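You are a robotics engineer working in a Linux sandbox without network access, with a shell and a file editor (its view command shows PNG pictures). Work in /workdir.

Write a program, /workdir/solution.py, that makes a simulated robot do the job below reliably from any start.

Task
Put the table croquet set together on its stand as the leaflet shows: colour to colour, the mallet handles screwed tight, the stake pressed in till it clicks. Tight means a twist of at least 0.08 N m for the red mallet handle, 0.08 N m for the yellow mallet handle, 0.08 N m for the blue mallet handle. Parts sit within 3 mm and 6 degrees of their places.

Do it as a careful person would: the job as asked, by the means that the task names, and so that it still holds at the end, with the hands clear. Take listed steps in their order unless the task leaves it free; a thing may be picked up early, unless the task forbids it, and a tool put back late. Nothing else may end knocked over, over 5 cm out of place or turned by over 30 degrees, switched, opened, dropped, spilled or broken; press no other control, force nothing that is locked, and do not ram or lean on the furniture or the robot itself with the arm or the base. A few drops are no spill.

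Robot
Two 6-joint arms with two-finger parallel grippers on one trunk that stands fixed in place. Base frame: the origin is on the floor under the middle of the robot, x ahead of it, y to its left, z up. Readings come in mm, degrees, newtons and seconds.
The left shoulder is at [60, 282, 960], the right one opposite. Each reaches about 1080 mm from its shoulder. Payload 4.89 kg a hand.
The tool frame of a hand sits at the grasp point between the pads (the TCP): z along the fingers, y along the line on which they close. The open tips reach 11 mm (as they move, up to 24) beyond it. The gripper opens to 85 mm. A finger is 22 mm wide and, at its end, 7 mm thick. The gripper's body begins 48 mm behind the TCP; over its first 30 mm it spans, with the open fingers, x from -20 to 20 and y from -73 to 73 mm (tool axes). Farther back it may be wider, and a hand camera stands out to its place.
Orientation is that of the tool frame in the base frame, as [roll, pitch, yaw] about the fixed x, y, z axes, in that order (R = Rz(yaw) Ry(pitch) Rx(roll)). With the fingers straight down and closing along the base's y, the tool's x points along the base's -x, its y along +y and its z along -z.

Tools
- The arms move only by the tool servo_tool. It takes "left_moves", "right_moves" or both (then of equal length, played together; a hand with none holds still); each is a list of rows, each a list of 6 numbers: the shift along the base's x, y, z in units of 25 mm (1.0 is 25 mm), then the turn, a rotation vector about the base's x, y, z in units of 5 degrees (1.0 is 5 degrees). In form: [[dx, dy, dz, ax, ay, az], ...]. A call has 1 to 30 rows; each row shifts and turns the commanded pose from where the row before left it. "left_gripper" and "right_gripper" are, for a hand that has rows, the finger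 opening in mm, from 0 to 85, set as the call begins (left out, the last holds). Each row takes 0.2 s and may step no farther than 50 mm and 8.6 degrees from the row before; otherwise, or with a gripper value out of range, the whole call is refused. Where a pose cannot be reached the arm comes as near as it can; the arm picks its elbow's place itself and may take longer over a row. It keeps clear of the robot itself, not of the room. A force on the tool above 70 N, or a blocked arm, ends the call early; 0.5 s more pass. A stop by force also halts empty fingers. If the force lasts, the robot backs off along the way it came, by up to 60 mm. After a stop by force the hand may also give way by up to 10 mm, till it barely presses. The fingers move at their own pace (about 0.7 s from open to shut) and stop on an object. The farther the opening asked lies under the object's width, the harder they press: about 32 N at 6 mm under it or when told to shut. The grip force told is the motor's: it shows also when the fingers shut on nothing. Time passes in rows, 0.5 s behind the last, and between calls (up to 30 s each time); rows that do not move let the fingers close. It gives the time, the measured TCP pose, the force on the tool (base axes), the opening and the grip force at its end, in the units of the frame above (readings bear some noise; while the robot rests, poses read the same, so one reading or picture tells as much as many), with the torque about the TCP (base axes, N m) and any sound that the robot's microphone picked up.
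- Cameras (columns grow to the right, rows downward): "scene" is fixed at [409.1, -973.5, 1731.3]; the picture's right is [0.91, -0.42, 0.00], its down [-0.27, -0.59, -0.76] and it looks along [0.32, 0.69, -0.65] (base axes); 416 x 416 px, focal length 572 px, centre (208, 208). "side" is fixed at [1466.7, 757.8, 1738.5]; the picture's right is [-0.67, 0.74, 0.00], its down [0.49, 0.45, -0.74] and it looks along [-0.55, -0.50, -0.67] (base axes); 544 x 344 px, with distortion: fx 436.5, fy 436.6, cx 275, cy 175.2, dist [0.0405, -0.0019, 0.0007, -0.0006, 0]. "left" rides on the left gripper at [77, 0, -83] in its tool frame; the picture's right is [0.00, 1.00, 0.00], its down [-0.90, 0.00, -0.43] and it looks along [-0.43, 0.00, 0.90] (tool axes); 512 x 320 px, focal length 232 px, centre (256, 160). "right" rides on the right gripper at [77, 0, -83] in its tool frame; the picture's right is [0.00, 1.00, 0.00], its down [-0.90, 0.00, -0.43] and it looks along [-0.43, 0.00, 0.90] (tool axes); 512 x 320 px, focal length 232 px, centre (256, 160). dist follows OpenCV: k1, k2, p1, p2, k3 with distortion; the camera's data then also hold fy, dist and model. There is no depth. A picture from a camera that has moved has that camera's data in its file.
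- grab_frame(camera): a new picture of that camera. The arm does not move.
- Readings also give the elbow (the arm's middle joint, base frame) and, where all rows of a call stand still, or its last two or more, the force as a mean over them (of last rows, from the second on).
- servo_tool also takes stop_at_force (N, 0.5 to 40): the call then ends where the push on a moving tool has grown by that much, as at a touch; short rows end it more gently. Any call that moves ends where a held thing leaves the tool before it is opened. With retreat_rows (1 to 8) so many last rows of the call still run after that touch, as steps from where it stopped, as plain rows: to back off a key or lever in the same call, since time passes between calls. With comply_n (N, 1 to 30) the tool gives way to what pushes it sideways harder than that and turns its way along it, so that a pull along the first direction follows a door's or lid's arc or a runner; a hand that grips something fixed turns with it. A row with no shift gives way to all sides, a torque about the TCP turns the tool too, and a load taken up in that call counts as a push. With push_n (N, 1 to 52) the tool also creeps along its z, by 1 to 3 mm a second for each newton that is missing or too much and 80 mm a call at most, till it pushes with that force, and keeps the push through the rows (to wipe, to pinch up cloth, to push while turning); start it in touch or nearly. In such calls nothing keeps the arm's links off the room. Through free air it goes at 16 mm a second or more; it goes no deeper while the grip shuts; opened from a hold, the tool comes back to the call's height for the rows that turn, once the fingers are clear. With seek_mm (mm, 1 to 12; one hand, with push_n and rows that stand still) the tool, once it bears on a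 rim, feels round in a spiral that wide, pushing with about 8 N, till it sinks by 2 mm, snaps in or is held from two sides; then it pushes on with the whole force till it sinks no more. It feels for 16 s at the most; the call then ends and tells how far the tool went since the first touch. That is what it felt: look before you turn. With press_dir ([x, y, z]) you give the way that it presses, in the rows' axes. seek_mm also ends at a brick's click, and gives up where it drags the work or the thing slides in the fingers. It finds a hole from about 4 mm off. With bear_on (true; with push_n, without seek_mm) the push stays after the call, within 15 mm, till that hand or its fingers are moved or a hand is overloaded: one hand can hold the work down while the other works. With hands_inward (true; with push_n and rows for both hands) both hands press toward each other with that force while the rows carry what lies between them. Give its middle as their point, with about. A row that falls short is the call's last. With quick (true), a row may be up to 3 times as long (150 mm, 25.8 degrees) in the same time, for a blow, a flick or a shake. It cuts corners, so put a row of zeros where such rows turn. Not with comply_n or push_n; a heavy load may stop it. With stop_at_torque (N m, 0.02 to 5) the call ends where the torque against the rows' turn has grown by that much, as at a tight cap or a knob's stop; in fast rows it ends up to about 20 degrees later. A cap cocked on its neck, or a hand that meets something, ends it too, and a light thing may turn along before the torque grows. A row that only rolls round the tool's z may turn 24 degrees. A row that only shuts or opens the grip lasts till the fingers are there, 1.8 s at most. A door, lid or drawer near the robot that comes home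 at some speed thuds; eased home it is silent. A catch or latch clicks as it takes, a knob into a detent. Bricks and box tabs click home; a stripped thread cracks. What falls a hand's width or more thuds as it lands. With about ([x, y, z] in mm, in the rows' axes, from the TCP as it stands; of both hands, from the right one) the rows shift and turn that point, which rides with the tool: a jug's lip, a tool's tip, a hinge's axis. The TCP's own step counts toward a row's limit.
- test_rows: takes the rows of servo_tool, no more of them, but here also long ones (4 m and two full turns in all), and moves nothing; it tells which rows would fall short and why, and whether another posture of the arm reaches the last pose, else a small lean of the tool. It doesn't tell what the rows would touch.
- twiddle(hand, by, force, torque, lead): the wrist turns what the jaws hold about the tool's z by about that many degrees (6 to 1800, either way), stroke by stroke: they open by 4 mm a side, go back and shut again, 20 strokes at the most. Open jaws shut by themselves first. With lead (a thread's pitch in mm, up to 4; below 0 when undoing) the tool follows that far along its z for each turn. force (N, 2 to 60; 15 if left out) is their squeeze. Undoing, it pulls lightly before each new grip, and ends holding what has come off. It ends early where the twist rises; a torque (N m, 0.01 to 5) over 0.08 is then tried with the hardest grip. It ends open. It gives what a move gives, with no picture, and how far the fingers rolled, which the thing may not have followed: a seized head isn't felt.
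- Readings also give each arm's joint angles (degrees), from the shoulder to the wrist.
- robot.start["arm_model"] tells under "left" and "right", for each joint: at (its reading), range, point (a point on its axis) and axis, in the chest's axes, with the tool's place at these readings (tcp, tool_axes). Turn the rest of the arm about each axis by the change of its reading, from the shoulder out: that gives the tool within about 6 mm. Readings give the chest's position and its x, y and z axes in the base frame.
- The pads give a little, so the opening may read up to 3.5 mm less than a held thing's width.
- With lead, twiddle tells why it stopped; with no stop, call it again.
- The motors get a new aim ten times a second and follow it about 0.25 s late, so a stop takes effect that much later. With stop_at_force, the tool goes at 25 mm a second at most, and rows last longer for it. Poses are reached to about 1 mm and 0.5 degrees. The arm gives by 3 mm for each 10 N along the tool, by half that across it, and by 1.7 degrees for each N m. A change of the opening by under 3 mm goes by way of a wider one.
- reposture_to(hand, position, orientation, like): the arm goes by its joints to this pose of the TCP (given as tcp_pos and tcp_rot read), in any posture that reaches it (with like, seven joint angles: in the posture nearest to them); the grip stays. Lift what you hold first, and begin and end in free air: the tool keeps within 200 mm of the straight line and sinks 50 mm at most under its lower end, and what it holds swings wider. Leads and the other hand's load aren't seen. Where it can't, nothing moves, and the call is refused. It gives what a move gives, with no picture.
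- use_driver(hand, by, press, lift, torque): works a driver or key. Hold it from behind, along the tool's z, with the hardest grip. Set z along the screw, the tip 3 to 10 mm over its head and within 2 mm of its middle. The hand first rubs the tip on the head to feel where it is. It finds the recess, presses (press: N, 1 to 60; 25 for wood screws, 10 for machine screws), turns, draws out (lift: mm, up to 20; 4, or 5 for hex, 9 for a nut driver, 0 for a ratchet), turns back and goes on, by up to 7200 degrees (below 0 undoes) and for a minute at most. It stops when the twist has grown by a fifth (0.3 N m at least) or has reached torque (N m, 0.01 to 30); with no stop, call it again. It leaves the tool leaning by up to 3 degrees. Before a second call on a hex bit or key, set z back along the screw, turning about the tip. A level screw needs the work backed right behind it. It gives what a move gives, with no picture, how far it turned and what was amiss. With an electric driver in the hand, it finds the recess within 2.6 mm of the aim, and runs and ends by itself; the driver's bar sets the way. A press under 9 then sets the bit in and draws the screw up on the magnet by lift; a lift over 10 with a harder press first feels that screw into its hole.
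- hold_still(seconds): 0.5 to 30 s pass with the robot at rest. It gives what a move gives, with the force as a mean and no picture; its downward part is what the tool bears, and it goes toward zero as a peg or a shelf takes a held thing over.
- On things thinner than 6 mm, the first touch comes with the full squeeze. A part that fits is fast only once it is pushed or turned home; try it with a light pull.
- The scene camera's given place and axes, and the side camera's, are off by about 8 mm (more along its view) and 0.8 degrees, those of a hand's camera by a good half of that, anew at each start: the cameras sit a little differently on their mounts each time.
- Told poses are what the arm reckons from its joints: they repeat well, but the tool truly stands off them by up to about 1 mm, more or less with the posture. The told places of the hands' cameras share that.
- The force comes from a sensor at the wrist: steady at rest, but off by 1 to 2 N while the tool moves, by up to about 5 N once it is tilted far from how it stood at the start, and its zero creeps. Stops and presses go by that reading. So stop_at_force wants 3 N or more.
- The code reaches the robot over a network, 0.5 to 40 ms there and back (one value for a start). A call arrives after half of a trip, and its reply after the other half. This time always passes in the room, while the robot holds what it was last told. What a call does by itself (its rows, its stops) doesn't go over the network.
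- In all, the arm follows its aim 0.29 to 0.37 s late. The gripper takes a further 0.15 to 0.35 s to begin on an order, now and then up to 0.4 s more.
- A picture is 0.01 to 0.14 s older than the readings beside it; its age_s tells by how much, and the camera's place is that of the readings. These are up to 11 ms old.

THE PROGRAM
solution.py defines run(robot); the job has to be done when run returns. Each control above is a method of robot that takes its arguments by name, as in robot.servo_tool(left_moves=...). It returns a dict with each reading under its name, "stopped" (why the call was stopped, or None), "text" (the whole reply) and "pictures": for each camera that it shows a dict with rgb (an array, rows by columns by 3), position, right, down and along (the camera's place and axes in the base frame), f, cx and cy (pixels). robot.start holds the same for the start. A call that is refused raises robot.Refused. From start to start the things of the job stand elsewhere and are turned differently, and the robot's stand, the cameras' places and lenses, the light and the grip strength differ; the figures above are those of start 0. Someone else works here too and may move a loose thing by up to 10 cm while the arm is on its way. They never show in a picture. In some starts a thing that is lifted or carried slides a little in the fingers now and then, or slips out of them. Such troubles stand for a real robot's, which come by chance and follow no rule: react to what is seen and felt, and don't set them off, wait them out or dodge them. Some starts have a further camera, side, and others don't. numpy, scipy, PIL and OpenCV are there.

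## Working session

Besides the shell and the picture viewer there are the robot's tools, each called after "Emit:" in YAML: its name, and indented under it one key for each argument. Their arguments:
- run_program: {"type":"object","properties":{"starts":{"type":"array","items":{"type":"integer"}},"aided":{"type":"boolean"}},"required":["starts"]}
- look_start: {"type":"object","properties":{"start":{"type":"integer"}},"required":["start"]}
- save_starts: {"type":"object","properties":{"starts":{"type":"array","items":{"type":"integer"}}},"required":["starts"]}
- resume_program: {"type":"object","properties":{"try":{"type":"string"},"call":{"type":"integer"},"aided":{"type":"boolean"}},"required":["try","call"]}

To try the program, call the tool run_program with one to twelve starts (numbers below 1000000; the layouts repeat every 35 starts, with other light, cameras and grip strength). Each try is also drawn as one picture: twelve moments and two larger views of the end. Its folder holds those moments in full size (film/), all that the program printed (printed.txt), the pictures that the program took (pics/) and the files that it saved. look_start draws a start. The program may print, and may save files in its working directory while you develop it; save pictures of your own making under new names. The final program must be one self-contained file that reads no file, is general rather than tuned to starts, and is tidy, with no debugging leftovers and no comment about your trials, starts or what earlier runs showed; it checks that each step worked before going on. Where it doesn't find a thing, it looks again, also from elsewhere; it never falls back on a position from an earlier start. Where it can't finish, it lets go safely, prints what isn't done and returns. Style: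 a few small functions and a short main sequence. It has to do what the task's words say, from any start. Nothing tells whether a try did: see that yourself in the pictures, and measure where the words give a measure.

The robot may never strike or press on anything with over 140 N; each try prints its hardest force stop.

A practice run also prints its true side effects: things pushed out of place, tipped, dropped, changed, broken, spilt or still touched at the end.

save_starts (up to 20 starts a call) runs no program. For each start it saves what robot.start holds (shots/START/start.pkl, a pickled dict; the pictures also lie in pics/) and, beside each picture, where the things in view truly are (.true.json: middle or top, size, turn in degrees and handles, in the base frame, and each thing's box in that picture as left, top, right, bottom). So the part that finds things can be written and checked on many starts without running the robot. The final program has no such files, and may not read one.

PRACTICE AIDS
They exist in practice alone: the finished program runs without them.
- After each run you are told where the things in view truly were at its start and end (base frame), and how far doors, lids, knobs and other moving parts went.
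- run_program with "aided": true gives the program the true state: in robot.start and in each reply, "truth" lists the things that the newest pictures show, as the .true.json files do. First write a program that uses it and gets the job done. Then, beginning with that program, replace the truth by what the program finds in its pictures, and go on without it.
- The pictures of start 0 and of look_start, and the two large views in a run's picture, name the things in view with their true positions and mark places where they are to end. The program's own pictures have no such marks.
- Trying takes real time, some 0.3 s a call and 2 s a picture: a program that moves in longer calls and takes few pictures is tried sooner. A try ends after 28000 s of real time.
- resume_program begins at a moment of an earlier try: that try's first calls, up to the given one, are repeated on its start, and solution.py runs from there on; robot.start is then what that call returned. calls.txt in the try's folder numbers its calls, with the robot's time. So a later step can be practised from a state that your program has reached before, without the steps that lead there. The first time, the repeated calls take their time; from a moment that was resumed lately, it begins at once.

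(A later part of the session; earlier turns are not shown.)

Emit:
run_program:
  starts: [245,246,247,248,250,251,252,253,254,256,258,262]
  aided: true

```text
start 245: the program ran to its end; ended at 890 s after 301 calls; force stops 0; side effects: none; picture: runs/038_start245/film.png
truly, at the start (base frame, mm): croquet stand middle [824.0, -45.0, 758.0], turned 130.0 degrees; red mallet head middle [769.0, 160.0, 753.0], turned 22.0 degrees; red croquet ball middle [1014.0, 269.0, 756.0], turned 105.0 degrees; yellow mallet head middle [884.0, 404.0, 761.0], turned -156.0 degrees; yellow croquet ball middle [1022.0, 144.0, 756.0], turned 107.0 degrees; blue mallet head middle [688.0, 221.0, 761.0], turned 56.0 degrees; blue croquet ball middle [703.0, 411.0, 764.0], turned 45.0 degrees; wire hoop middle [727.0, -282.0, 782.0], turned -90.0 degrees; wire hoop middle [802.0, -282.0, 782.0], turned -90.0 degrees; wire hoop middle [727.0, -392.0, 782.0], turned -90.0 degrees; wire hoop middle [802.0, -392.0, 782.0], turned -90.0 degrees; red mallet handle middle [913.0, -368.0, 849.0], turned -90.0 degrees; yellow mallet handle middle [914.0, -248.0, 849.0], turned -90.0 degrees; blue mallet handle middle [913.0, -308.0, 849.0], turned -90.0 degrees; striped stake middle [913.0, -428.0, 803.0], turned -90.0 degrees; croquet parts board middle [825.0, 320.0, 746.0], turned -90.0 degrees
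truly, at the end (base frame, mm): croquet stand middle [734.0, -16.0, 758.0], turned 112.0 degrees; red mallet head middle [721.0, -116.0, 773.0], turned -66.0 degrees; red croquet ball middle [773.0, -95.0, 778.0], turned 67.0 degrees; yellow mallet head middle [688.0, -34.0, 773.0], turned 114.0 degrees; yellow croquet ball middle [740.0, -14.0, 778.0], turned 98.0 degrees; blue mallet head middle [654.0, 47.0, 773.0], turned -66.0 degrees; blue croquet ball middle [706.0, 68.0, 778.0], turned 6.0 degrees; wire hoop middle [805.0, -37.0, 794.0], turned -68.0 degrees; wire hoop middle [826.0, -91.0, 794.0], turned -68.0 degrees; wire hoop middle [748.0, 103.0, 794.0], turned -68.0 degrees; wire hoop middle [771.0, 50.0, 794.0], turned -68.0 degrees; red mallet handle middle [721.0, -116.0, 875.0], turned -62.0 degrees; yellow mallet handle middle [688.0, -34.0, 875.0], turned -59.0 degrees; blue mallet handle middle [654.0, 47.0, 875.0], turned -64.0 degrees; striped stake middle [788.0, 6.0, 816.0], turned -53.0 degrees; croquet parts board middle [822.0, -337.0, 751.0], turned -90.0 degrees
truly, parts that move: toaster cancel button slides from 0 (shut) to 2 (open) mm: -0 at the start, -0 to -0 on the way, -0 at the end
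The set is together.

start 246: the program ran to its end; ended at 797 s after 269 calls; force stops 0; side effects: none; picture: runs/038_start246/film.png
truly, at the start (base frame, mm): croquet stand middle [750.0, 47.0, 758.0], turned 85.0 degrees; red mallet head middle [785.0, 426.0, 761.0], turned -166.0 degrees; red croquet ball middle [899.0, 308.0, 764.0], turned 102.0 degrees; yellow mallet head middle [859.0, 381.0, 761.0], turned -176.0 degrees; yellow croquet ball middle [613.0, 81.0, 756.0], turned 21.0 degrees; blue mallet head middle [936.0, 167.0, 753.0], turned 56.0 degrees; blue croquet ball middle [626.0, 196.0, 756.0], turned -171.0 degrees; wire hoop middle [679.0, -235.0, 782.0], turned -90.0 degrees; wire hoop middle [754.0, -235.0, 782.0], turned -90.0 degrees; wire hoop middle [678.0, -345.0, 782.0], turned -90.0 degrees; wire hoop middle [753.0, -345.0, 782.0], turned -90.0 degrees; red mallet handle middle [865.0, -320.0, 849.0], turned -90.0 degrees; yellow mallet handle middle [865.0, -200.0, 849.0], turned -90.0 degrees; blue mallet handle middle [865.0, -260.0, 849.0], turned -90.0 degrees; striped stake middle [865.0, -380.0, 803.0], turned -90.0 degrees; croquet parts board middle [775.0, -290.0, 751.0], turned -90.0 degrees
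truly, at the end (base frame, mm): croquet stand middle [750.0, 47.0, 758.0], turned 85.0 degrees; red mallet head middle [692.0, -36.0, 773.0], turned 86.0 degrees; red croquet ball middle [748.0, -42.0, 778.0], turned 66.0 degrees; yellow mallet head middle [700.0, 52.0, 773.0], turned 86.0 degrees; yellow croquet ball middle [756.0, 46.0, 778.0], turned 15.0 degrees; blue mallet head middle [709.0, 139.0, 773.0], turned 86.0 degrees; blue croquet ball middle [764.0, 134.0, 778.0], turned -177.0 degrees; wire hoop middle [802.0, -6.0, 794.0], turned -95.0 degrees; wire hoop middle [799.0, -63.0, 794.0], turned -95.0 degrees; wire hoop middle [819.0, 146.0, 794.0], turned -96.0 degrees; wire hoop middle [813.0, 88.0, 794.0], turned -96.0 degrees; red mallet handle middle [692.0, -36.0, 875.0], turned -63.0 degrees; yellow mallet handle middle [700.0, 52.0, 875.0], turned -65.0 degrees; blue mallet handle middle [709.0, 139.0, 875.0], turned -52.0 degrees; striped stake middle [808.0, 41.0, 816.0], turned -66.0 degrees; croquet parts board middle [784.0, 368.0, 746.0], turned -87.0 degrees
The set is together.

start 247: the program ran to its end; ended at 903 s after 322 calls; force stops 0; side effects: none; picture: runs/038_start247/film.png
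truly, at the start (base frame, mm): croquet stand middle [752.0, -17.0, 758.0], turned -14.0 degrees; red mallet head middle [889.0, 187.0, 753.0], turned 45.0 degrees; red croquet ball middle [673.0, 133.0, 756.0], turned -22.0 degrees; yellow mallet head middle [770.0, 477.0, 761.0], turned 133.0 degrees; yellow croquet ball middle [805.0, 145.0, 756.0], turned -62.0 degrees; blue mallet head middle [680.0, 555.0, 753.0], turned -124.0 degrees; blue croquet ball middle [835.0, 471.0, 764.0], turned 73.0 degrees; wire hoop middle [679.0, -235.0, 782.0], turned -90.0 degrees; wire hoop middle [754.0, -235.0, 782.0], turned -90.0 degrees; wire hoop middle [678.0, -345.0, 782.0], turned -90.0 degrees; wire hoop middle [753.0, -345.0, 782.0], turned -90.0 degrees; red mallet handle middle [865.0, -320.0, 849.0], turned -90.0 degrees; yellow mallet handle middle [865.0, -200.0, 849.0], turned -90.0 degrees; blue mallet handle middle [865.0, -260.0, 849.0], turned -90.0 degrees; striped stake middle [865.0, -380.0, 803.0], turned -90.0 degrees; croquet parts board middle [775.0, 370.0, 746.0], turned -90.0 degrees
truly, at the end (base frame, mm): croquet stand middle [732.0, -19.0, 758.0], turned 10.0 degrees; red mallet head middle [637.0, 15.0, 773.0], turned 11.0 degrees; red croquet ball middle [646.0, -40.0, 778.0], turned -42.0 degrees; yellow mallet head middle [724.0, 30.0, 773.0], turned 11.0 degrees; yellow croquet ball middle [733.0, -25.0, 778.0], turned -82.0 degrees; blue mallet head middle [810.0, 45.0, 773.0], turned -169.0 degrees; blue croquet ball middle [820.0, -10.0, 778.0], turned -6.0 degrees; wire hoop middle [696.0, -86.0, 794.0], turned 10.0 degrees; wire hoop middle [639.0, -96.0, 794.0], turned 10.0 degrees; wire hoop middle [845.0, -57.0, 794.0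], turned 10.0 degrees; wire hoop middle [788.0, -68.0, 794.0], turned 10.0 degrees; red mallet handle middle [637.0, 15.0, 875.0], turned -68.0 degrees; yellow mallet handle middle [724.0, 30.0, 875.0], turned -67.0 degrees; blue mallet handle middle [810.0, 45.0, 875.0], turned -61.0 degrees; striped stake middle [742.0, -77.0, 816.0], turned -65.0 degrees; croquet parts board middle [775.0, 370.0, 746.0], turned -90.0 degrees
The set is together.

start 248: the program ran to its end; ended at 948 s after 340 calls; force stops 0; side effects: none; picture: runs/038_start248/film.png
truly, at the start (base frame, mm): croquet stand middle [773.0, -136.0, 758.0], turned 15.0 degrees; red mallet head middle [845.0, 354.0, 761.0], turned 17.0 degrees; red croquet ball middle [697.0, 16.0, 756.0], turned 106.0 degrees; yellow mallet head middle [603.0, 200.0, 757.0], turned 74.0 degrees; yellow croquet ball middle [787.0, 160.0, 764.0], turned 106.0 degrees; blue mallet head middle [838.0, 51.0, 753.0], turned -29.0 degrees; blue croquet ball middle [861.0, 233.0, 764.0], turned 36.0 degrees; wire hoop middle [678.0, -335.0, 782.0], turned -90.0 degrees; wire hoop middle [753.0, -335.0, 782.0], turned -90.0 degrees; wire hoop middle [678.0, -445.0, 782.0], turned -90.0 degrees; wire hoop middle [753.0, -445.0, 782.0], turned -90.0 degrees; red mallet handle middle [865.0, -420.0, 849.0], turned -90.0 degrees; yellow mallet handle middle [865.0, -300.0, 849.0], turned -90.0 degrees; blue mallet handle middle [865.0, -360.0, 849.0], turned -90.0 degrees; striped stake middle [865.0, -480.0, 803.0], turned -90.0 degrees; croquet parts board middle [775.0, -390.0, 751.0], turned -90.0 degrees
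truly, at the end (base frame, mm): croquet stand middle [729.0, -107.0, 758.0], turned 41.0 degrees; red mallet head middle [629.0, -127.0, 773.0], turned 42.0 degrees; red croquet ball middle [666.0, -169.0, 778.0], turned 86.0 degrees; yellow mallet head middle [696.0, -68.0, 773.0], turned 42.0 degrees; yellow croquet ball middle [733.0, -111.0, 778.0], turned 86.0 degrees; blue mallet head middle [762.0, -11.0, 773.0], turned 42.0 degrees; blue croquet ball middle [799.0, -53.0, 778.0], turned 19.0 degrees; wire hoop middle [730.0, -181.0, 794.0], turned -139.0 degrees; wire hoop middle [688.0, -219.0, 794.0], turned -139.0 degrees; wire hoop middle [845.0, -80.0, 794.0], turned -139.0 degrees; wire hoop middle [803.0, -119.0, 794.0], turned -139.0 degrees; red mallet handle middle [629.0, -127.0, 875.0], turned -59.0 degrees; yellow mallet handle middle [696.0, -68.0, 875.0], turned -81.0 degrees; blue mallet handle middle [762.0, -11.0, 875.0], turned -62.0 degrees; striped stake middle [767.0, -150.0, 816.0], turned -64.0 degrees; toaster lever middle [750.0, 741.0, 866.0], slid to -0.0 (shut 0.0, open 76.0)
truly, parts that move: toaster cancel button slides from 0 (shut) to 2 (open) mm: -0 at the start, -0 to -0 on the way, -0 at the end; toaster lever slides from 0 (shut) to 76 (open) mm: -0 at the start, -0 to -0 on the way, -0 at the end
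hoop 3: it slipped out of the fingers
The set is together.

start 250: the program ran to its end; ended at 923 s after 326 calls; force stops 0; side effects: none; picture: runs/038_start250/film.png
truly, at the start (base frame, mm): croquet stand middle [861.0, 96.0, 758.0], turned 82.0 degrees; red mallet head middle [674.0, 565.0, 758.0], turned 85.0 degrees; red croquet ball middle [749.0, 532.0, 764.0], turned -110.0 degrees; yellow mallet head middle [843.0, 488.0, 761.0], turned -142.0 degrees; yellow croquet ball middle [692.0, -5.0, 756.0], turned 75.0 degrees; blue mallet head middle [926.0, 327.0, 761.0], turned -14.0 degrees; blue croquet ball middle [827.0, 303.0, 764.0], turned -4.0 degrees; wire hoop middle [722.0, -180.0, 782.0], turned -93.0 degrees; wire hoop middle [797.0, -184.0, 782.0], turned -93.0 degrees; wire hoop middle [717.0, -290.0, 782.0], turned -93.0 degrees; wire hoop middle [792.0, -293.0, 782.0], turned -93.0 degrees; red mallet handle middle [904.0, -274.0, 849.0], turned -93.0 degrees; yellow mallet handle middle [910.0, -154.0, 849.0], turned -93.0 degrees; blue mallet handle middle [907.0, -214.0, 849.0], turned -93.0 degrees; striped stake middle [902.0, -334.0, 803.0], turned -93.0 degrees; croquet parts board middle [825.0, 420.0, 746.0], turned -90.0 degrees
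truly, at the end (base frame, mm): croquet stand middle [723.0, 35.0, 758.0], turned 91.0 degrees; red mallet head middle [675.0, -54.0, 773.0], turned -88.0 degrees; red croquet ball middle [731.0, -53.0, 778.0], turned 163.0 degrees; yellow mallet head middle [673.0, 34.0, 773.0], turned 92.0 degrees; yellow croquet ball middle [729.0, 35.0, 778.0], turned 76.0 degrees; blue mallet head middle [672.0, 122.0, 773.0], turned 92.0 degrees; blue croquet ball middle [728.0, 123.0, 778.0], turned -6.0 degrees; wire hoop middle [781.0, -11.0, 794.0], turned -89.0 degrees; wire hoop middle [785.0, -69.0, 794.0], turned -89.0 degrees; wire hoop middle [781.0, 141.0, 794.0], turned -89.0 degrees; wire hoop middle [781.0, 82.0, 794.0], turned -89.0 degrees; red mallet handle middle [675.0, -54.0, 875.0], turned -71.0 degrees; yellow mallet handle middle [673.0, 34.0, 875.0], turned -71.0 degrees; blue mallet handle middle [672.0, 122.0, 875.0], turned -56.0 degrees; striped stake middle [781.0, 36.0, 816.0], turned -62.0 degrees; croquet parts board middle [825.0, 420.0, 746.0], turned -90.0 degrees
The set is together.

start 251: the program ran to its end; ended at 814 s after 285 calls; force stops 0; side effects: none; picture: runs/038_start251/film.png
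truly, at the start (base frame, mm): croquet stand middle [697.0, -27.0, 758.0], turned -71.0 degrees; red mallet head middle [888.0, 133.0, 753.0], turned -46.0 degrees; red croquet ball middle [684.0, 169.0, 756.0], turned -159.0 degrees; yellow mallet head middle [864.0, 310.0, 761.0], turned 86.0 degrees; yellow croquet ball middle [703.0, 304.0, 764.0], turned -5.0 degrees; blue mallet head middle [681.0, 464.0, 758.0], turned -101.0 degrees; blue croquet ball middle [914.0, 349.0, 764.0], turned -109.0 degrees; wire hoop middle [679.0, -285.0, 782.0], turned -90.0 degrees; wire hoop middle [754.0, -285.0, 782.0], turned -90.0 degrees; wire hoop middle [678.0, -395.0, 782.0], turned -90.0 degrees; wire hoop middle [753.0, -395.0, 782.0], turned -90.0 degrees; red mallet handle middle [865.0, -370.0, 849.0], turned -90.0 degrees; yellow mallet handle middle [865.0, -250.0, 849.0], turned -90.0 degrees; blue mallet handle middle [865.0, -310.0, 849.0], turned -90.0 degrees; striped stake middle [865.0, -430.0, 803.0], turned -90.0 degrees; croquet parts board middle [775.0, 320.0, 746.0], turned -90.0 degrees
truly, at the end (base frame, mm): croquet stand middle [697.0, -27.0, 758.0], turned -71.0 degrees; red mallet head middle [716.0, 72.0, 773.0], turned -71.0 degrees; red croquet ball middle [663.0, 54.0, 778.0], turned -170.0 degrees; yellow mallet head middle [744.0, -12.0, 773.0], turned 110.0 degrees; yellow croquet ball middle [691.0, -29.0, 778.0], turned -46.0 degrees; blue mallet head middle [772.0, -95.0, 773.0], turned 109.0 degrees; blue croquet ball middle [719.0, -112.0, 778.0], turned -150.0 degrees; wire hoop middle [608.0, 53.0, 794.0], turned -71.0 degrees; wire hoop middle [628.0, -1.0, 794.0], turned -71.0 degrees; wire hoop middle [658.0, -90.0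, 794.0], turned -71.0 degrees; wire hoop middle [677.0, -145.0, 794.0], turned -71.0 degrees; red mallet handle middle [716.0, 72.0, 875.0], turned -68.0 degrees; yellow mallet handle middle [744.0, -12.0, 875.0], turned -69.0 degrees; blue mallet handle middle [772.0, -95.0, 875.0], turned -62.0 degrees; striped stake middle [642.0, -46.0, 816.0], turned -57.0 degrees; croquet parts board middle [775.0, -340.0, 751.0], turned -90.0 degrees
truly, parts that move: toaster browning dial turns from 0 (shut) to 250 (open) degrees: 100 at the start, 100 to 100 on the way, 100 at the end; toaster cancel button slides from 0 (shut) to 2 (open) mm: -0 at the start, -0 to -0 on the way, -0 at the end
The set is together.

start 252: the program ran to its end; ended at 927 s after 299 calls; force stops 0; side effects: none; picture: runs/038_start252/film.png
truly, at the start (base frame, mm): croquet stand middle [747.0, 29.0, 758.0], turned 150.0 degrees; red mallet head middle [612.0, 500.0, 759.0], turned 149.0 degrees; red croquet ball middle [882.0, 335.0, 764.0], turned 8.0 degrees; yellow mallet head middle [680.0, 218.0, 753.0], turned -63.0 degrees; yellow croquet ball middle [752.0, 378.0, 764.0], turned -60.0 degrees; blue mallet head middle [799.0, 224.0, 753.0], turned 107.0 degrees; blue croquet ball middle [824.0, 328.0, 764.0], turned -95.0 degrees; wire hoop middle [679.0, -185.0, 782.0], turned -90.0 degrees; wire hoop middle [754.0, -185.0, 782.0], turned -90.0 degrees; wire hoop middle [679.0, -295.0, 782.0], turned -90.0 degrees; wire hoop middle [754.0, -295.0, 782.0], turned -90.0 degrees; red mallet handle middle [865.0, -270.0, 849.0], turned -90.0 degrees; yellow mallet handle middle [865.0, -150.0, 849.0], turned -90.0 degrees; blue mallet handle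 middle [865.0, -210.0, 849.0], turned -90.0 degrees; striped stake middle [865.0, -330.0, 803.0], turned -90.0 degrees; croquet parts board middle [775.0, 420.0, 746.0], turned -90.0 degrees
truly, at the end (base frame, mm): croquet stand middle [747.0, 29.0, 758.0], turned 150.0 degrees; red mallet head middle [799.0, -58.0, 773.0], turned -28.0 degrees; red croquet ball middle [826.0, -9.0, 778.0], turned -19.0 degrees; yellow mallet head middle [723.0, -15.0, 773.0], turned -28.0 degrees; yellow croquet ball middle [750.0, 34.0, 778.0], turned -88.0 degrees; blue mallet head middle [646.0, 29.0, 773.0], turned 152.0 degrees; blue croquet ball middle [674.0, 78.0, 778.0], turned -125.0 degrees; wire hoop middle [817.0, 56.0, 794.0], turned -30.0 degrees; wire hoop middle [867.0, 28.0, 794.0], turned -30.0 degrees; wire hoop middle [684.0, 130.0, 794.0], turned -30.0 degrees; wire hoop middle [735.0, 103.0, 794.0], turned -30.0 degrees; red mallet handle middle [799.0, -58.0, 875.0], turned -65.0 degrees; yellow mallet handle middle [723.0, -15.0, 875.0], turned -71.0 degrees; blue mallet handle middle [646.0, 29.0, 875.0], turned -74.0 degrees; striped stake middle [776.0, 79.0, 816.0], turned -60.0 degrees; croquet parts board middle [775.0, 420.0, 746.0], turned -90.0 degrees
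The set is together.

start 253: the program ran to its end; ended at 1209 s after 448 calls; force stops 0; side effects: none; picture: runs/038_start253/film.png
truly, at the start (base frame, mm): croquet stand middle [848.0, 8.0, 758.0], turned 94.0 degrees; red mallet head middle [679.0, 79.0, 753.0], turned -1.0 degrees; red croquet ball middle [629.0, 195.0, 756.0], turned -156.0 degrees; yellow mallet head middle [802.0, 240.0, 760.0], turned -149.0 degrees; yellow croquet ball middle [709.0, 176.0, 756.0], turned -62.0 degrees; blue mallet head middle [756.0, 440.0, 761.0], turned 27.0 degrees; blue croquet ball middle [649.0, 540.0, 756.0], turned -43.0 degrees; wire hoop middle [679.0, -235.0, 782.0], turned -90.0 degrees; wire hoop middle [754.0, -235.0, 782.0], turned -90.0 degrees; wire hoop middle [678.0, -345.0, 782.0], turned -90.0 degrees; wire hoop middle [753.0, -345.0, 782.0], turned -90.0 degrees; red mallet handle middle [865.0, -320.0, 849.0], turned -90.0 degrees; yellow mallet handle middle [865.0, -200.0, 849.0], turned -90.0 degrees; blue mallet handle middle [865.0, -260.0, 849.0], turned -90.0 degrees; striped stake middle [865.0, -380.0, 803.0], turned -90.0 degrees; croquet parts board middle [764.0, 367.0, 746.0], turned -91.0 degrees
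truly, at the end (base frame, mm): croquet stand middle [743.0, 9.0, 758.0], turned 94.0 degrees; red mallet head middle [699.0, -83.0, 773.0], turned 94.0 degrees; red croquet ball middle [755.0, -79.0, 778.0], turned 178.0 degrees; yellow mallet head middle [693.0, 6.0, 773.0], turned -85.0 degrees; yellow croquet ball middle [749.0, 9.0, 778.0], turned -28.0 degrees; blue mallet head middle [687.0, 92.0, 773.0], turned -85.0 degrees; blue croquet ball middle [743.0, 97.0, 778.0], turned -129.0 degrees; wire hoop middle [794.0, 117.0, 794.0], turned -86.0 degrees; wire hoop middle [807.0, -93.0, 794.0], turned -86.0 degrees; wire hoop middle [799.0, 59.0, 794.0], turned -86.0 degrees; wire hoop middle [803.0, -35.0, 794.0], turned -86.0 degrees; red mallet handle middle [699.0, -83.0, 875.0], turned -69.0 degrees; yellow mallet handle middle [693.0, 6.0, 875.0], turned -67.0 degrees; blue mallet handle middle [687.0, 92.0, 875.0], turned -55.0 degrees; striped stake middle [801.0, 13.0, 816.0], turned -57.0 degrees; croquet parts board middle [764.0, 367.0, 746.0], turned -91.0 degrees
truly, parts that move: toaster cancel button slides from 0 (shut) to 2 (open) mm: -0 at the start, -0 to -0 on the way, -0 at the end
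blue mallet head: it slipped out of the fingers
hoop 2: it slipped out of the fingers
hoop 4: it slipped out of the fingers
hoop 4: it slipped out of the fingers
The set is together.

start 254: the program ran to its end; ended at 1092 s after 390 calls; force stops 0; side effects: none; picture: runs/038_start254/film.png
truly, at the start (base frame, mm): croquet stand middle [861.0, 108.0, 758.0], turned 90.0 degrees; red mallet head middle [680.0, 294.0, 753.0], turned -23.0 degrees; red croquet ball middle [647.0, 617.0, 756.0], turned 115.0 degrees; yellow mallet head middle [613.0, 501.0, 758.0], turned -100.0 degrees; yellow croquet ball middle [725.0, 137.0, 756.0], turned 130.0 degrees; blue mallet head middle [650.0, 215.0, 753.0], turned -135.0 degrees; blue croquet ball middle [750.0, 522.0, 764.0], turned -42.0 degrees; wire hoop middle [677.0, -128.0, 782.0], turned -92.0 degrees; wire hoop middle [752.0, -130.0, 782.0], turned -92.0 degrees; wire hoop middle [673.0, -237.0, 782.0], turned -92.0 degrees; wire hoop middle [748.0, -240.0, 782.0], turned -92.0 degrees; red mallet handle middle [860.0, -219.0, 849.0], turned -92.0 degrees; yellow mallet handle middle [865.0, -99.0, 849.0], turned -92.0 degrees; blue mallet handle middle [862.0, -159.0, 849.0], turned -92.0 degrees; striped stake middle [858.0, -279.0, 803.0], turned -92.0 degrees; croquet parts board middle [775.0, 470.0, 746.0], turned -90.0 degrees
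truly, at the end (base frame, mm): croquet stand middle [680.0, 91.0, 758.0], turned 91.0 degrees; red mallet head middle [631.0, 3.0, 773.0], turned -88.0 degrees; red croquet ball middle [687.0, 3.0, 778.0], turned 57.0 degrees; yellow mallet head middle [630.0, 91.0, 773.0], turned -88.0 degrees; yellow croquet ball middle [686.0, 91.0, 778.0], turned 161.0 degrees; blue mallet head middle [629.0, 178.0, 773.0], turned -88.0 degrees; blue croquet ball middle [685.0, 179.0, 778.0], turned -43.0 degrees; wire hoop middle [738.0, 45.0, 794.0], turned -89.0 degrees; wire hoop middle [738.0, -13.0, 794.0], turned -89.0 degrees; wire hoop middle [737.0, 197.0, 794.0], turned -89.0 degrees; wire hoop middle [737.0, 139.0, 794.0], turned -89.0 degrees; red mallet handle middle [631.0, 3.0, 875.0], turned -58.0 degrees; yellow mallet handle middle [630.0, 91.0, 875.0], turned -67.0 degrees; blue mallet handle middle [629.0, 178.0, 875.0], turned -58.0 degrees; striped stake middle [738.0, 92.0, 816.0], turned -62.0 degrees; croquet parts board middle [775.0, 470.0, 746.0], turned -90.0 degrees
yellow mallet head: it slipped out of the fingers
The set is together.

start 256: the program ran to its end; ended at 935 s after 322 calls; force stops 0; side effects: none; picture: runs/038_start256/film.png
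truly, at the start (base frame, mm): croquet stand middle [830.0, -30.0, 758.0], turned -179.0 degrees; red mallet head middle [689.0, 271.0, 761.0], turned -78.0 degrees; red croquet ball middle [817.0, 119.0, 756.0], turned 17.0 degrees; yellow mallet head middle [824.0, 295.0, 761.0], turned 95.0 degrees; yellow croquet ball middle [702.0, 95.0, 756.0], turned 8.0 degrees; blue mallet head middle [926.0, 315.0, 761.0], turned -138.0 degrees; blue croquet ball middle [868.0, 486.0, 764.0], turned 14.0 degrees; wire hoop middle [729.0, -235.0, 782.0], turned -90.0 degrees; wire hoop middle [804.0, -235.0, 782.0], turned -90.0 degrees; wire hoop middle [803.0, -345.0, 782.0], turned -90.0 degrees; red mallet handle middle [915.0, -320.0, 849.0], turned -90.0 degrees; yellow mallet handle middle [915.0, -200.0, 849.0], turned -90.0 degrees; blue mallet handle middle [915.0, -260.0, 849.0], turned -90.0 degrees; striped stake middle [915.0, -380.0, 803.0], turned -90.0 degrees
truly, at the end (base frame, mm): croquet stand middle [763.0, -27.0, 758.0], turned 163.0 degrees; red mallet head middle [833.0, -100.0, 773.0], turned 165.0 degrees; red croquet ball middle [849.0, -46.0, 778.0], turned 2.0 degrees; yellow mallet head middle [748.0, -75.0, 773.0], turned -15.0 degrees; yellow croquet ball middle [765.0, -21.0, 778.0], turned 22.0 degrees; blue mallet head middle [664.0, -49.0, 773.0], turned 164.0 degrees; blue croquet ball middle [680.0, 4.0, 778.0], turned -65.0 degrees; wire hoop middle [880.0, -2.0, 794.0], turned -17.0 degrees; wire hoop middle [824.0, 14.0, 794.0], turned -17.0 degrees; wire hoop middle [735.0, 41.0, 794.0], turned -17.0 degrees; red mallet handle middle [833.0, -100.0, 875.0], turned -75.0 degrees; yellow mallet handle middle [748.0, -75.0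, 875.0], turned -75.0 degrees; blue mallet handle middle [664.0, -49.0, 875.0], turned -53.0 degrees; striped stake middle [780.0, 29.0, 816.0], turned -61.0 degrees; croquet parts board middle [828.0, 367.0, 746.0], turned -90.0 degrees; croquet parts board middle [825.0, -290.0, 751.0], turned -90.0 degrees
truly, parts that move: toaster browning dial turns from 0 (shut) to 250 (open) degrees: 100 at the start, 100 to 100 on the way, 100 at the end; toaster cancel button slides from 0 (shut) to 2 (open) mm: -0 at the start, -0 to -0 on the way, -0 at the end
The set is together.

start 258: the program ran to its end; ended at 879 s after 327 calls; force stops 0; side effects: none; picture: runs/038_start258/film.png
truly, at the start (base frame, mm): croquet stand middle [840.0, -14.0, 758.0], turned 6.0 degrees; red mallet head middle [786.0, 276.0, 758.0], turned -55.0 degrees; red croquet ball middle [623.0, 229.0, 756.0], turned 73.0 degrees; yellow mallet head middle [754.0, 202.0, 753.0], turned -172.0 degrees; yellow croquet ball middle [910.0, 211.0, 756.0], turned 22.0 degrees; blue mallet head middle [886.0, 500.0, 761.0], turned 167.0 degrees; blue croquet ball middle [599.0, 494.0, 756.0], turned -165.0 degrees; wire hoop middle [679.0, -185.0, 782.0], turned -90.0 degrees; wire hoop middle [754.0, -185.0, 782.0], turned -90.0 degrees; wire hoop middle [678.0, -295.0, 782.0], turned -90.0 degrees; wire hoop middle [754.0, -295.0, 782.0], turned -90.0 degrees; red mallet handle middle [865.0, -270.0, 849.0], turned -90.0 degrees; yellow mallet handle middle [865.0, -150.0, 849.0], turned -90.0 degrees; blue mallet handle middle [865.0, -210.0, 849.0], turned -90.0 degrees; striped stake middle [865.0, -330.0, 803.0], turned -90.0 degrees; croquet parts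 board middle [789.0, 418.0, 746.0], turned -92.0 degrees
truly, at the end (base frame, mm): croquet stand middle [722.0, 16.0, 758.0], turned 6.0 degrees; red mallet head middle [629.0, 57.0, 773.0], turned 7.0 degrees; red croquet ball middle [635.0, 1.0, 778.0], turned 49.0 degrees; yellow mallet head middle [718.0, 65.0, 773.0], turned -173.0 degrees; yellow croquet ball middle [723.0, 10.0, 778.0], turned -4.0 degrees; blue mallet head middle [805.0, 74.0, 773.0], turned 7.0 degrees; blue croquet ball middle [810.0, 18.0, 778.0], turned -159.0 degrees; wire hoop middle [681.0, -46.0, 794.0], turned 6.0 degrees; wire hoop middle [624.0, -53.0, 794.0], turned 6.0 degrees; wire hoop middle [832.0, -32.0, 794.0], turned 5.0 degrees; wire hoop middle [775.0, -38.0, 794.0], turned 5.0 degrees; red mallet handle middle [629.0, 57.0, 875.0], turned -54.0 degrees; yellow mallet handle middle [718.0, 65.0, 875.0], turned -68.0 degrees; blue mallet handle middle [805.0, 74.0, 875.0], turned -55.0 degrees; striped stake middle [728.0, -42.0, 816.0], turned -70.0 degrees; croquet parts board middle [789.0, 418.0, 746.0], turned -92.0 degrees
The set is together.

start 262: the program ran to its end; ended at 889 s after 299 calls; force stops 0; side effects: none; picture: runs/038_start262/film.png
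truly, at the start (base frame, mm): croquet stand middle [855.0, 36.0, 758.0], turned -96.0 degrees; red mallet head middle [656.0, 175.0, 753.0], turned 24.0 degrees; red croquet ball middle [772.0, 530.0, 756.0], turned 154.0 degrees; yellow mallet head middle [883.0, 292.0, 761.0], turned -14.0 degrees; yellow croquet ball middle [766.0, 282.0, 764.0], turned 143.0 degrees; blue mallet head middle [784.0, 387.0, 761.0], turned 6.0 degrees; blue croquet ball middle [916.0, 412.0, 764.0], turned 59.0 degrees; wire hoop middle [668.0, -255.0, 782.0], turned -77.0 degrees; wire hoop middle [741.0, -238.0, 782.0], turned -77.0 degrees; wire hoop middle [692.0, -362.0, 782.0], turned -77.0 degrees; wire hoop middle [765.0, -345.0, 782.0], turned -77.0 degrees; red mallet handle middle [868.0, -296.0, 849.0], turned -77.0 degrees; yellow mallet handle middle [841.0, -179.0, 849.0], turned -77.0 degrees; blue mallet handle middle [855.0, -238.0, 849.0], turned -77.0 degrees; striped stake middle [882.0, -355.0, 803.0], turned -77.0 degrees; croquet parts board middle [774.0, -287.0, 751.0], turned -77.0 degrees
truly, at the end (base frame, mm): croquet stand middle [720.0, -9.0, 758.0], turned -96.0 degrees; red mallet head middle [779.0, 74.0, 773.0], turned -96.0 degrees; red croquet ball middle [724.0, 79.0, 778.0], turned 57.0 degrees; yellow mallet head middle [770.0, -14.0, 773.0], turned -95.0 degrees; yellow croquet ball middle [714.0, -8.0, 778.0], turned 107.0 degrees; blue mallet head middle [760.0, -101.0, 773.0], turned -95.0 degrees; blue croquet ball middle [704.0, -96.0, 778.0], turned 25.0 degrees; wire hoop middle [666.0, 44.0, 794.0], turned -96.0 degrees; wire hoop middle [673.0, 102.0, 794.0], turned -96.0 degrees; wire hoop middle [650.0, -106.0, 794.0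], turned -97.0 degrees; wire hoop middle [658.0, -49.0, 794.0], turned -96.0 degrees; red mallet handle middle [779.0, 74.0, 875.0], turned -46.0 degrees; yellow mallet handle middle [770.0, -14.0, 875.0], turned -67.0 degrees; blue mallet handle middle [760.0, -101.0, 875.0], turned -68.0 degrees; striped stake middle [662.0, -2.0, 816.0], turned -54.0 degrees; croquet parts board middle [775.0, 370.0, 746.0], turned -90.0 degrees
The set is together.
```

```bash
cd /workdir/dev; wc -l src/*; cat build.py; ls ../runs | tail -15
```

```text
  239 src/a_geometry.py
  275 src/b_vision.py
  318 src/c_motion.py
  208 src/d_find.py
  481 src/e_job.py
 1521 total
import sys,glob
src=''.join(open(f).read() for f in sorted(glob.glob('/workdir/dev/src/*.py')))
for t in sys.argv[1:]: src+='\n\n'+open('/workdir/dev/'+t).read()
compile(src,'solution.py','exec')
open('/workdir/solution.py','w').write(src); print(src.count('\n'),'lines')
036_start242
037_start237
037_start240
038_start245
038_start246
038_start247
038_start248
038_start250
038_start251
038_start252
038_start253
038_start254
038_start256
038_start258
038_start262
```

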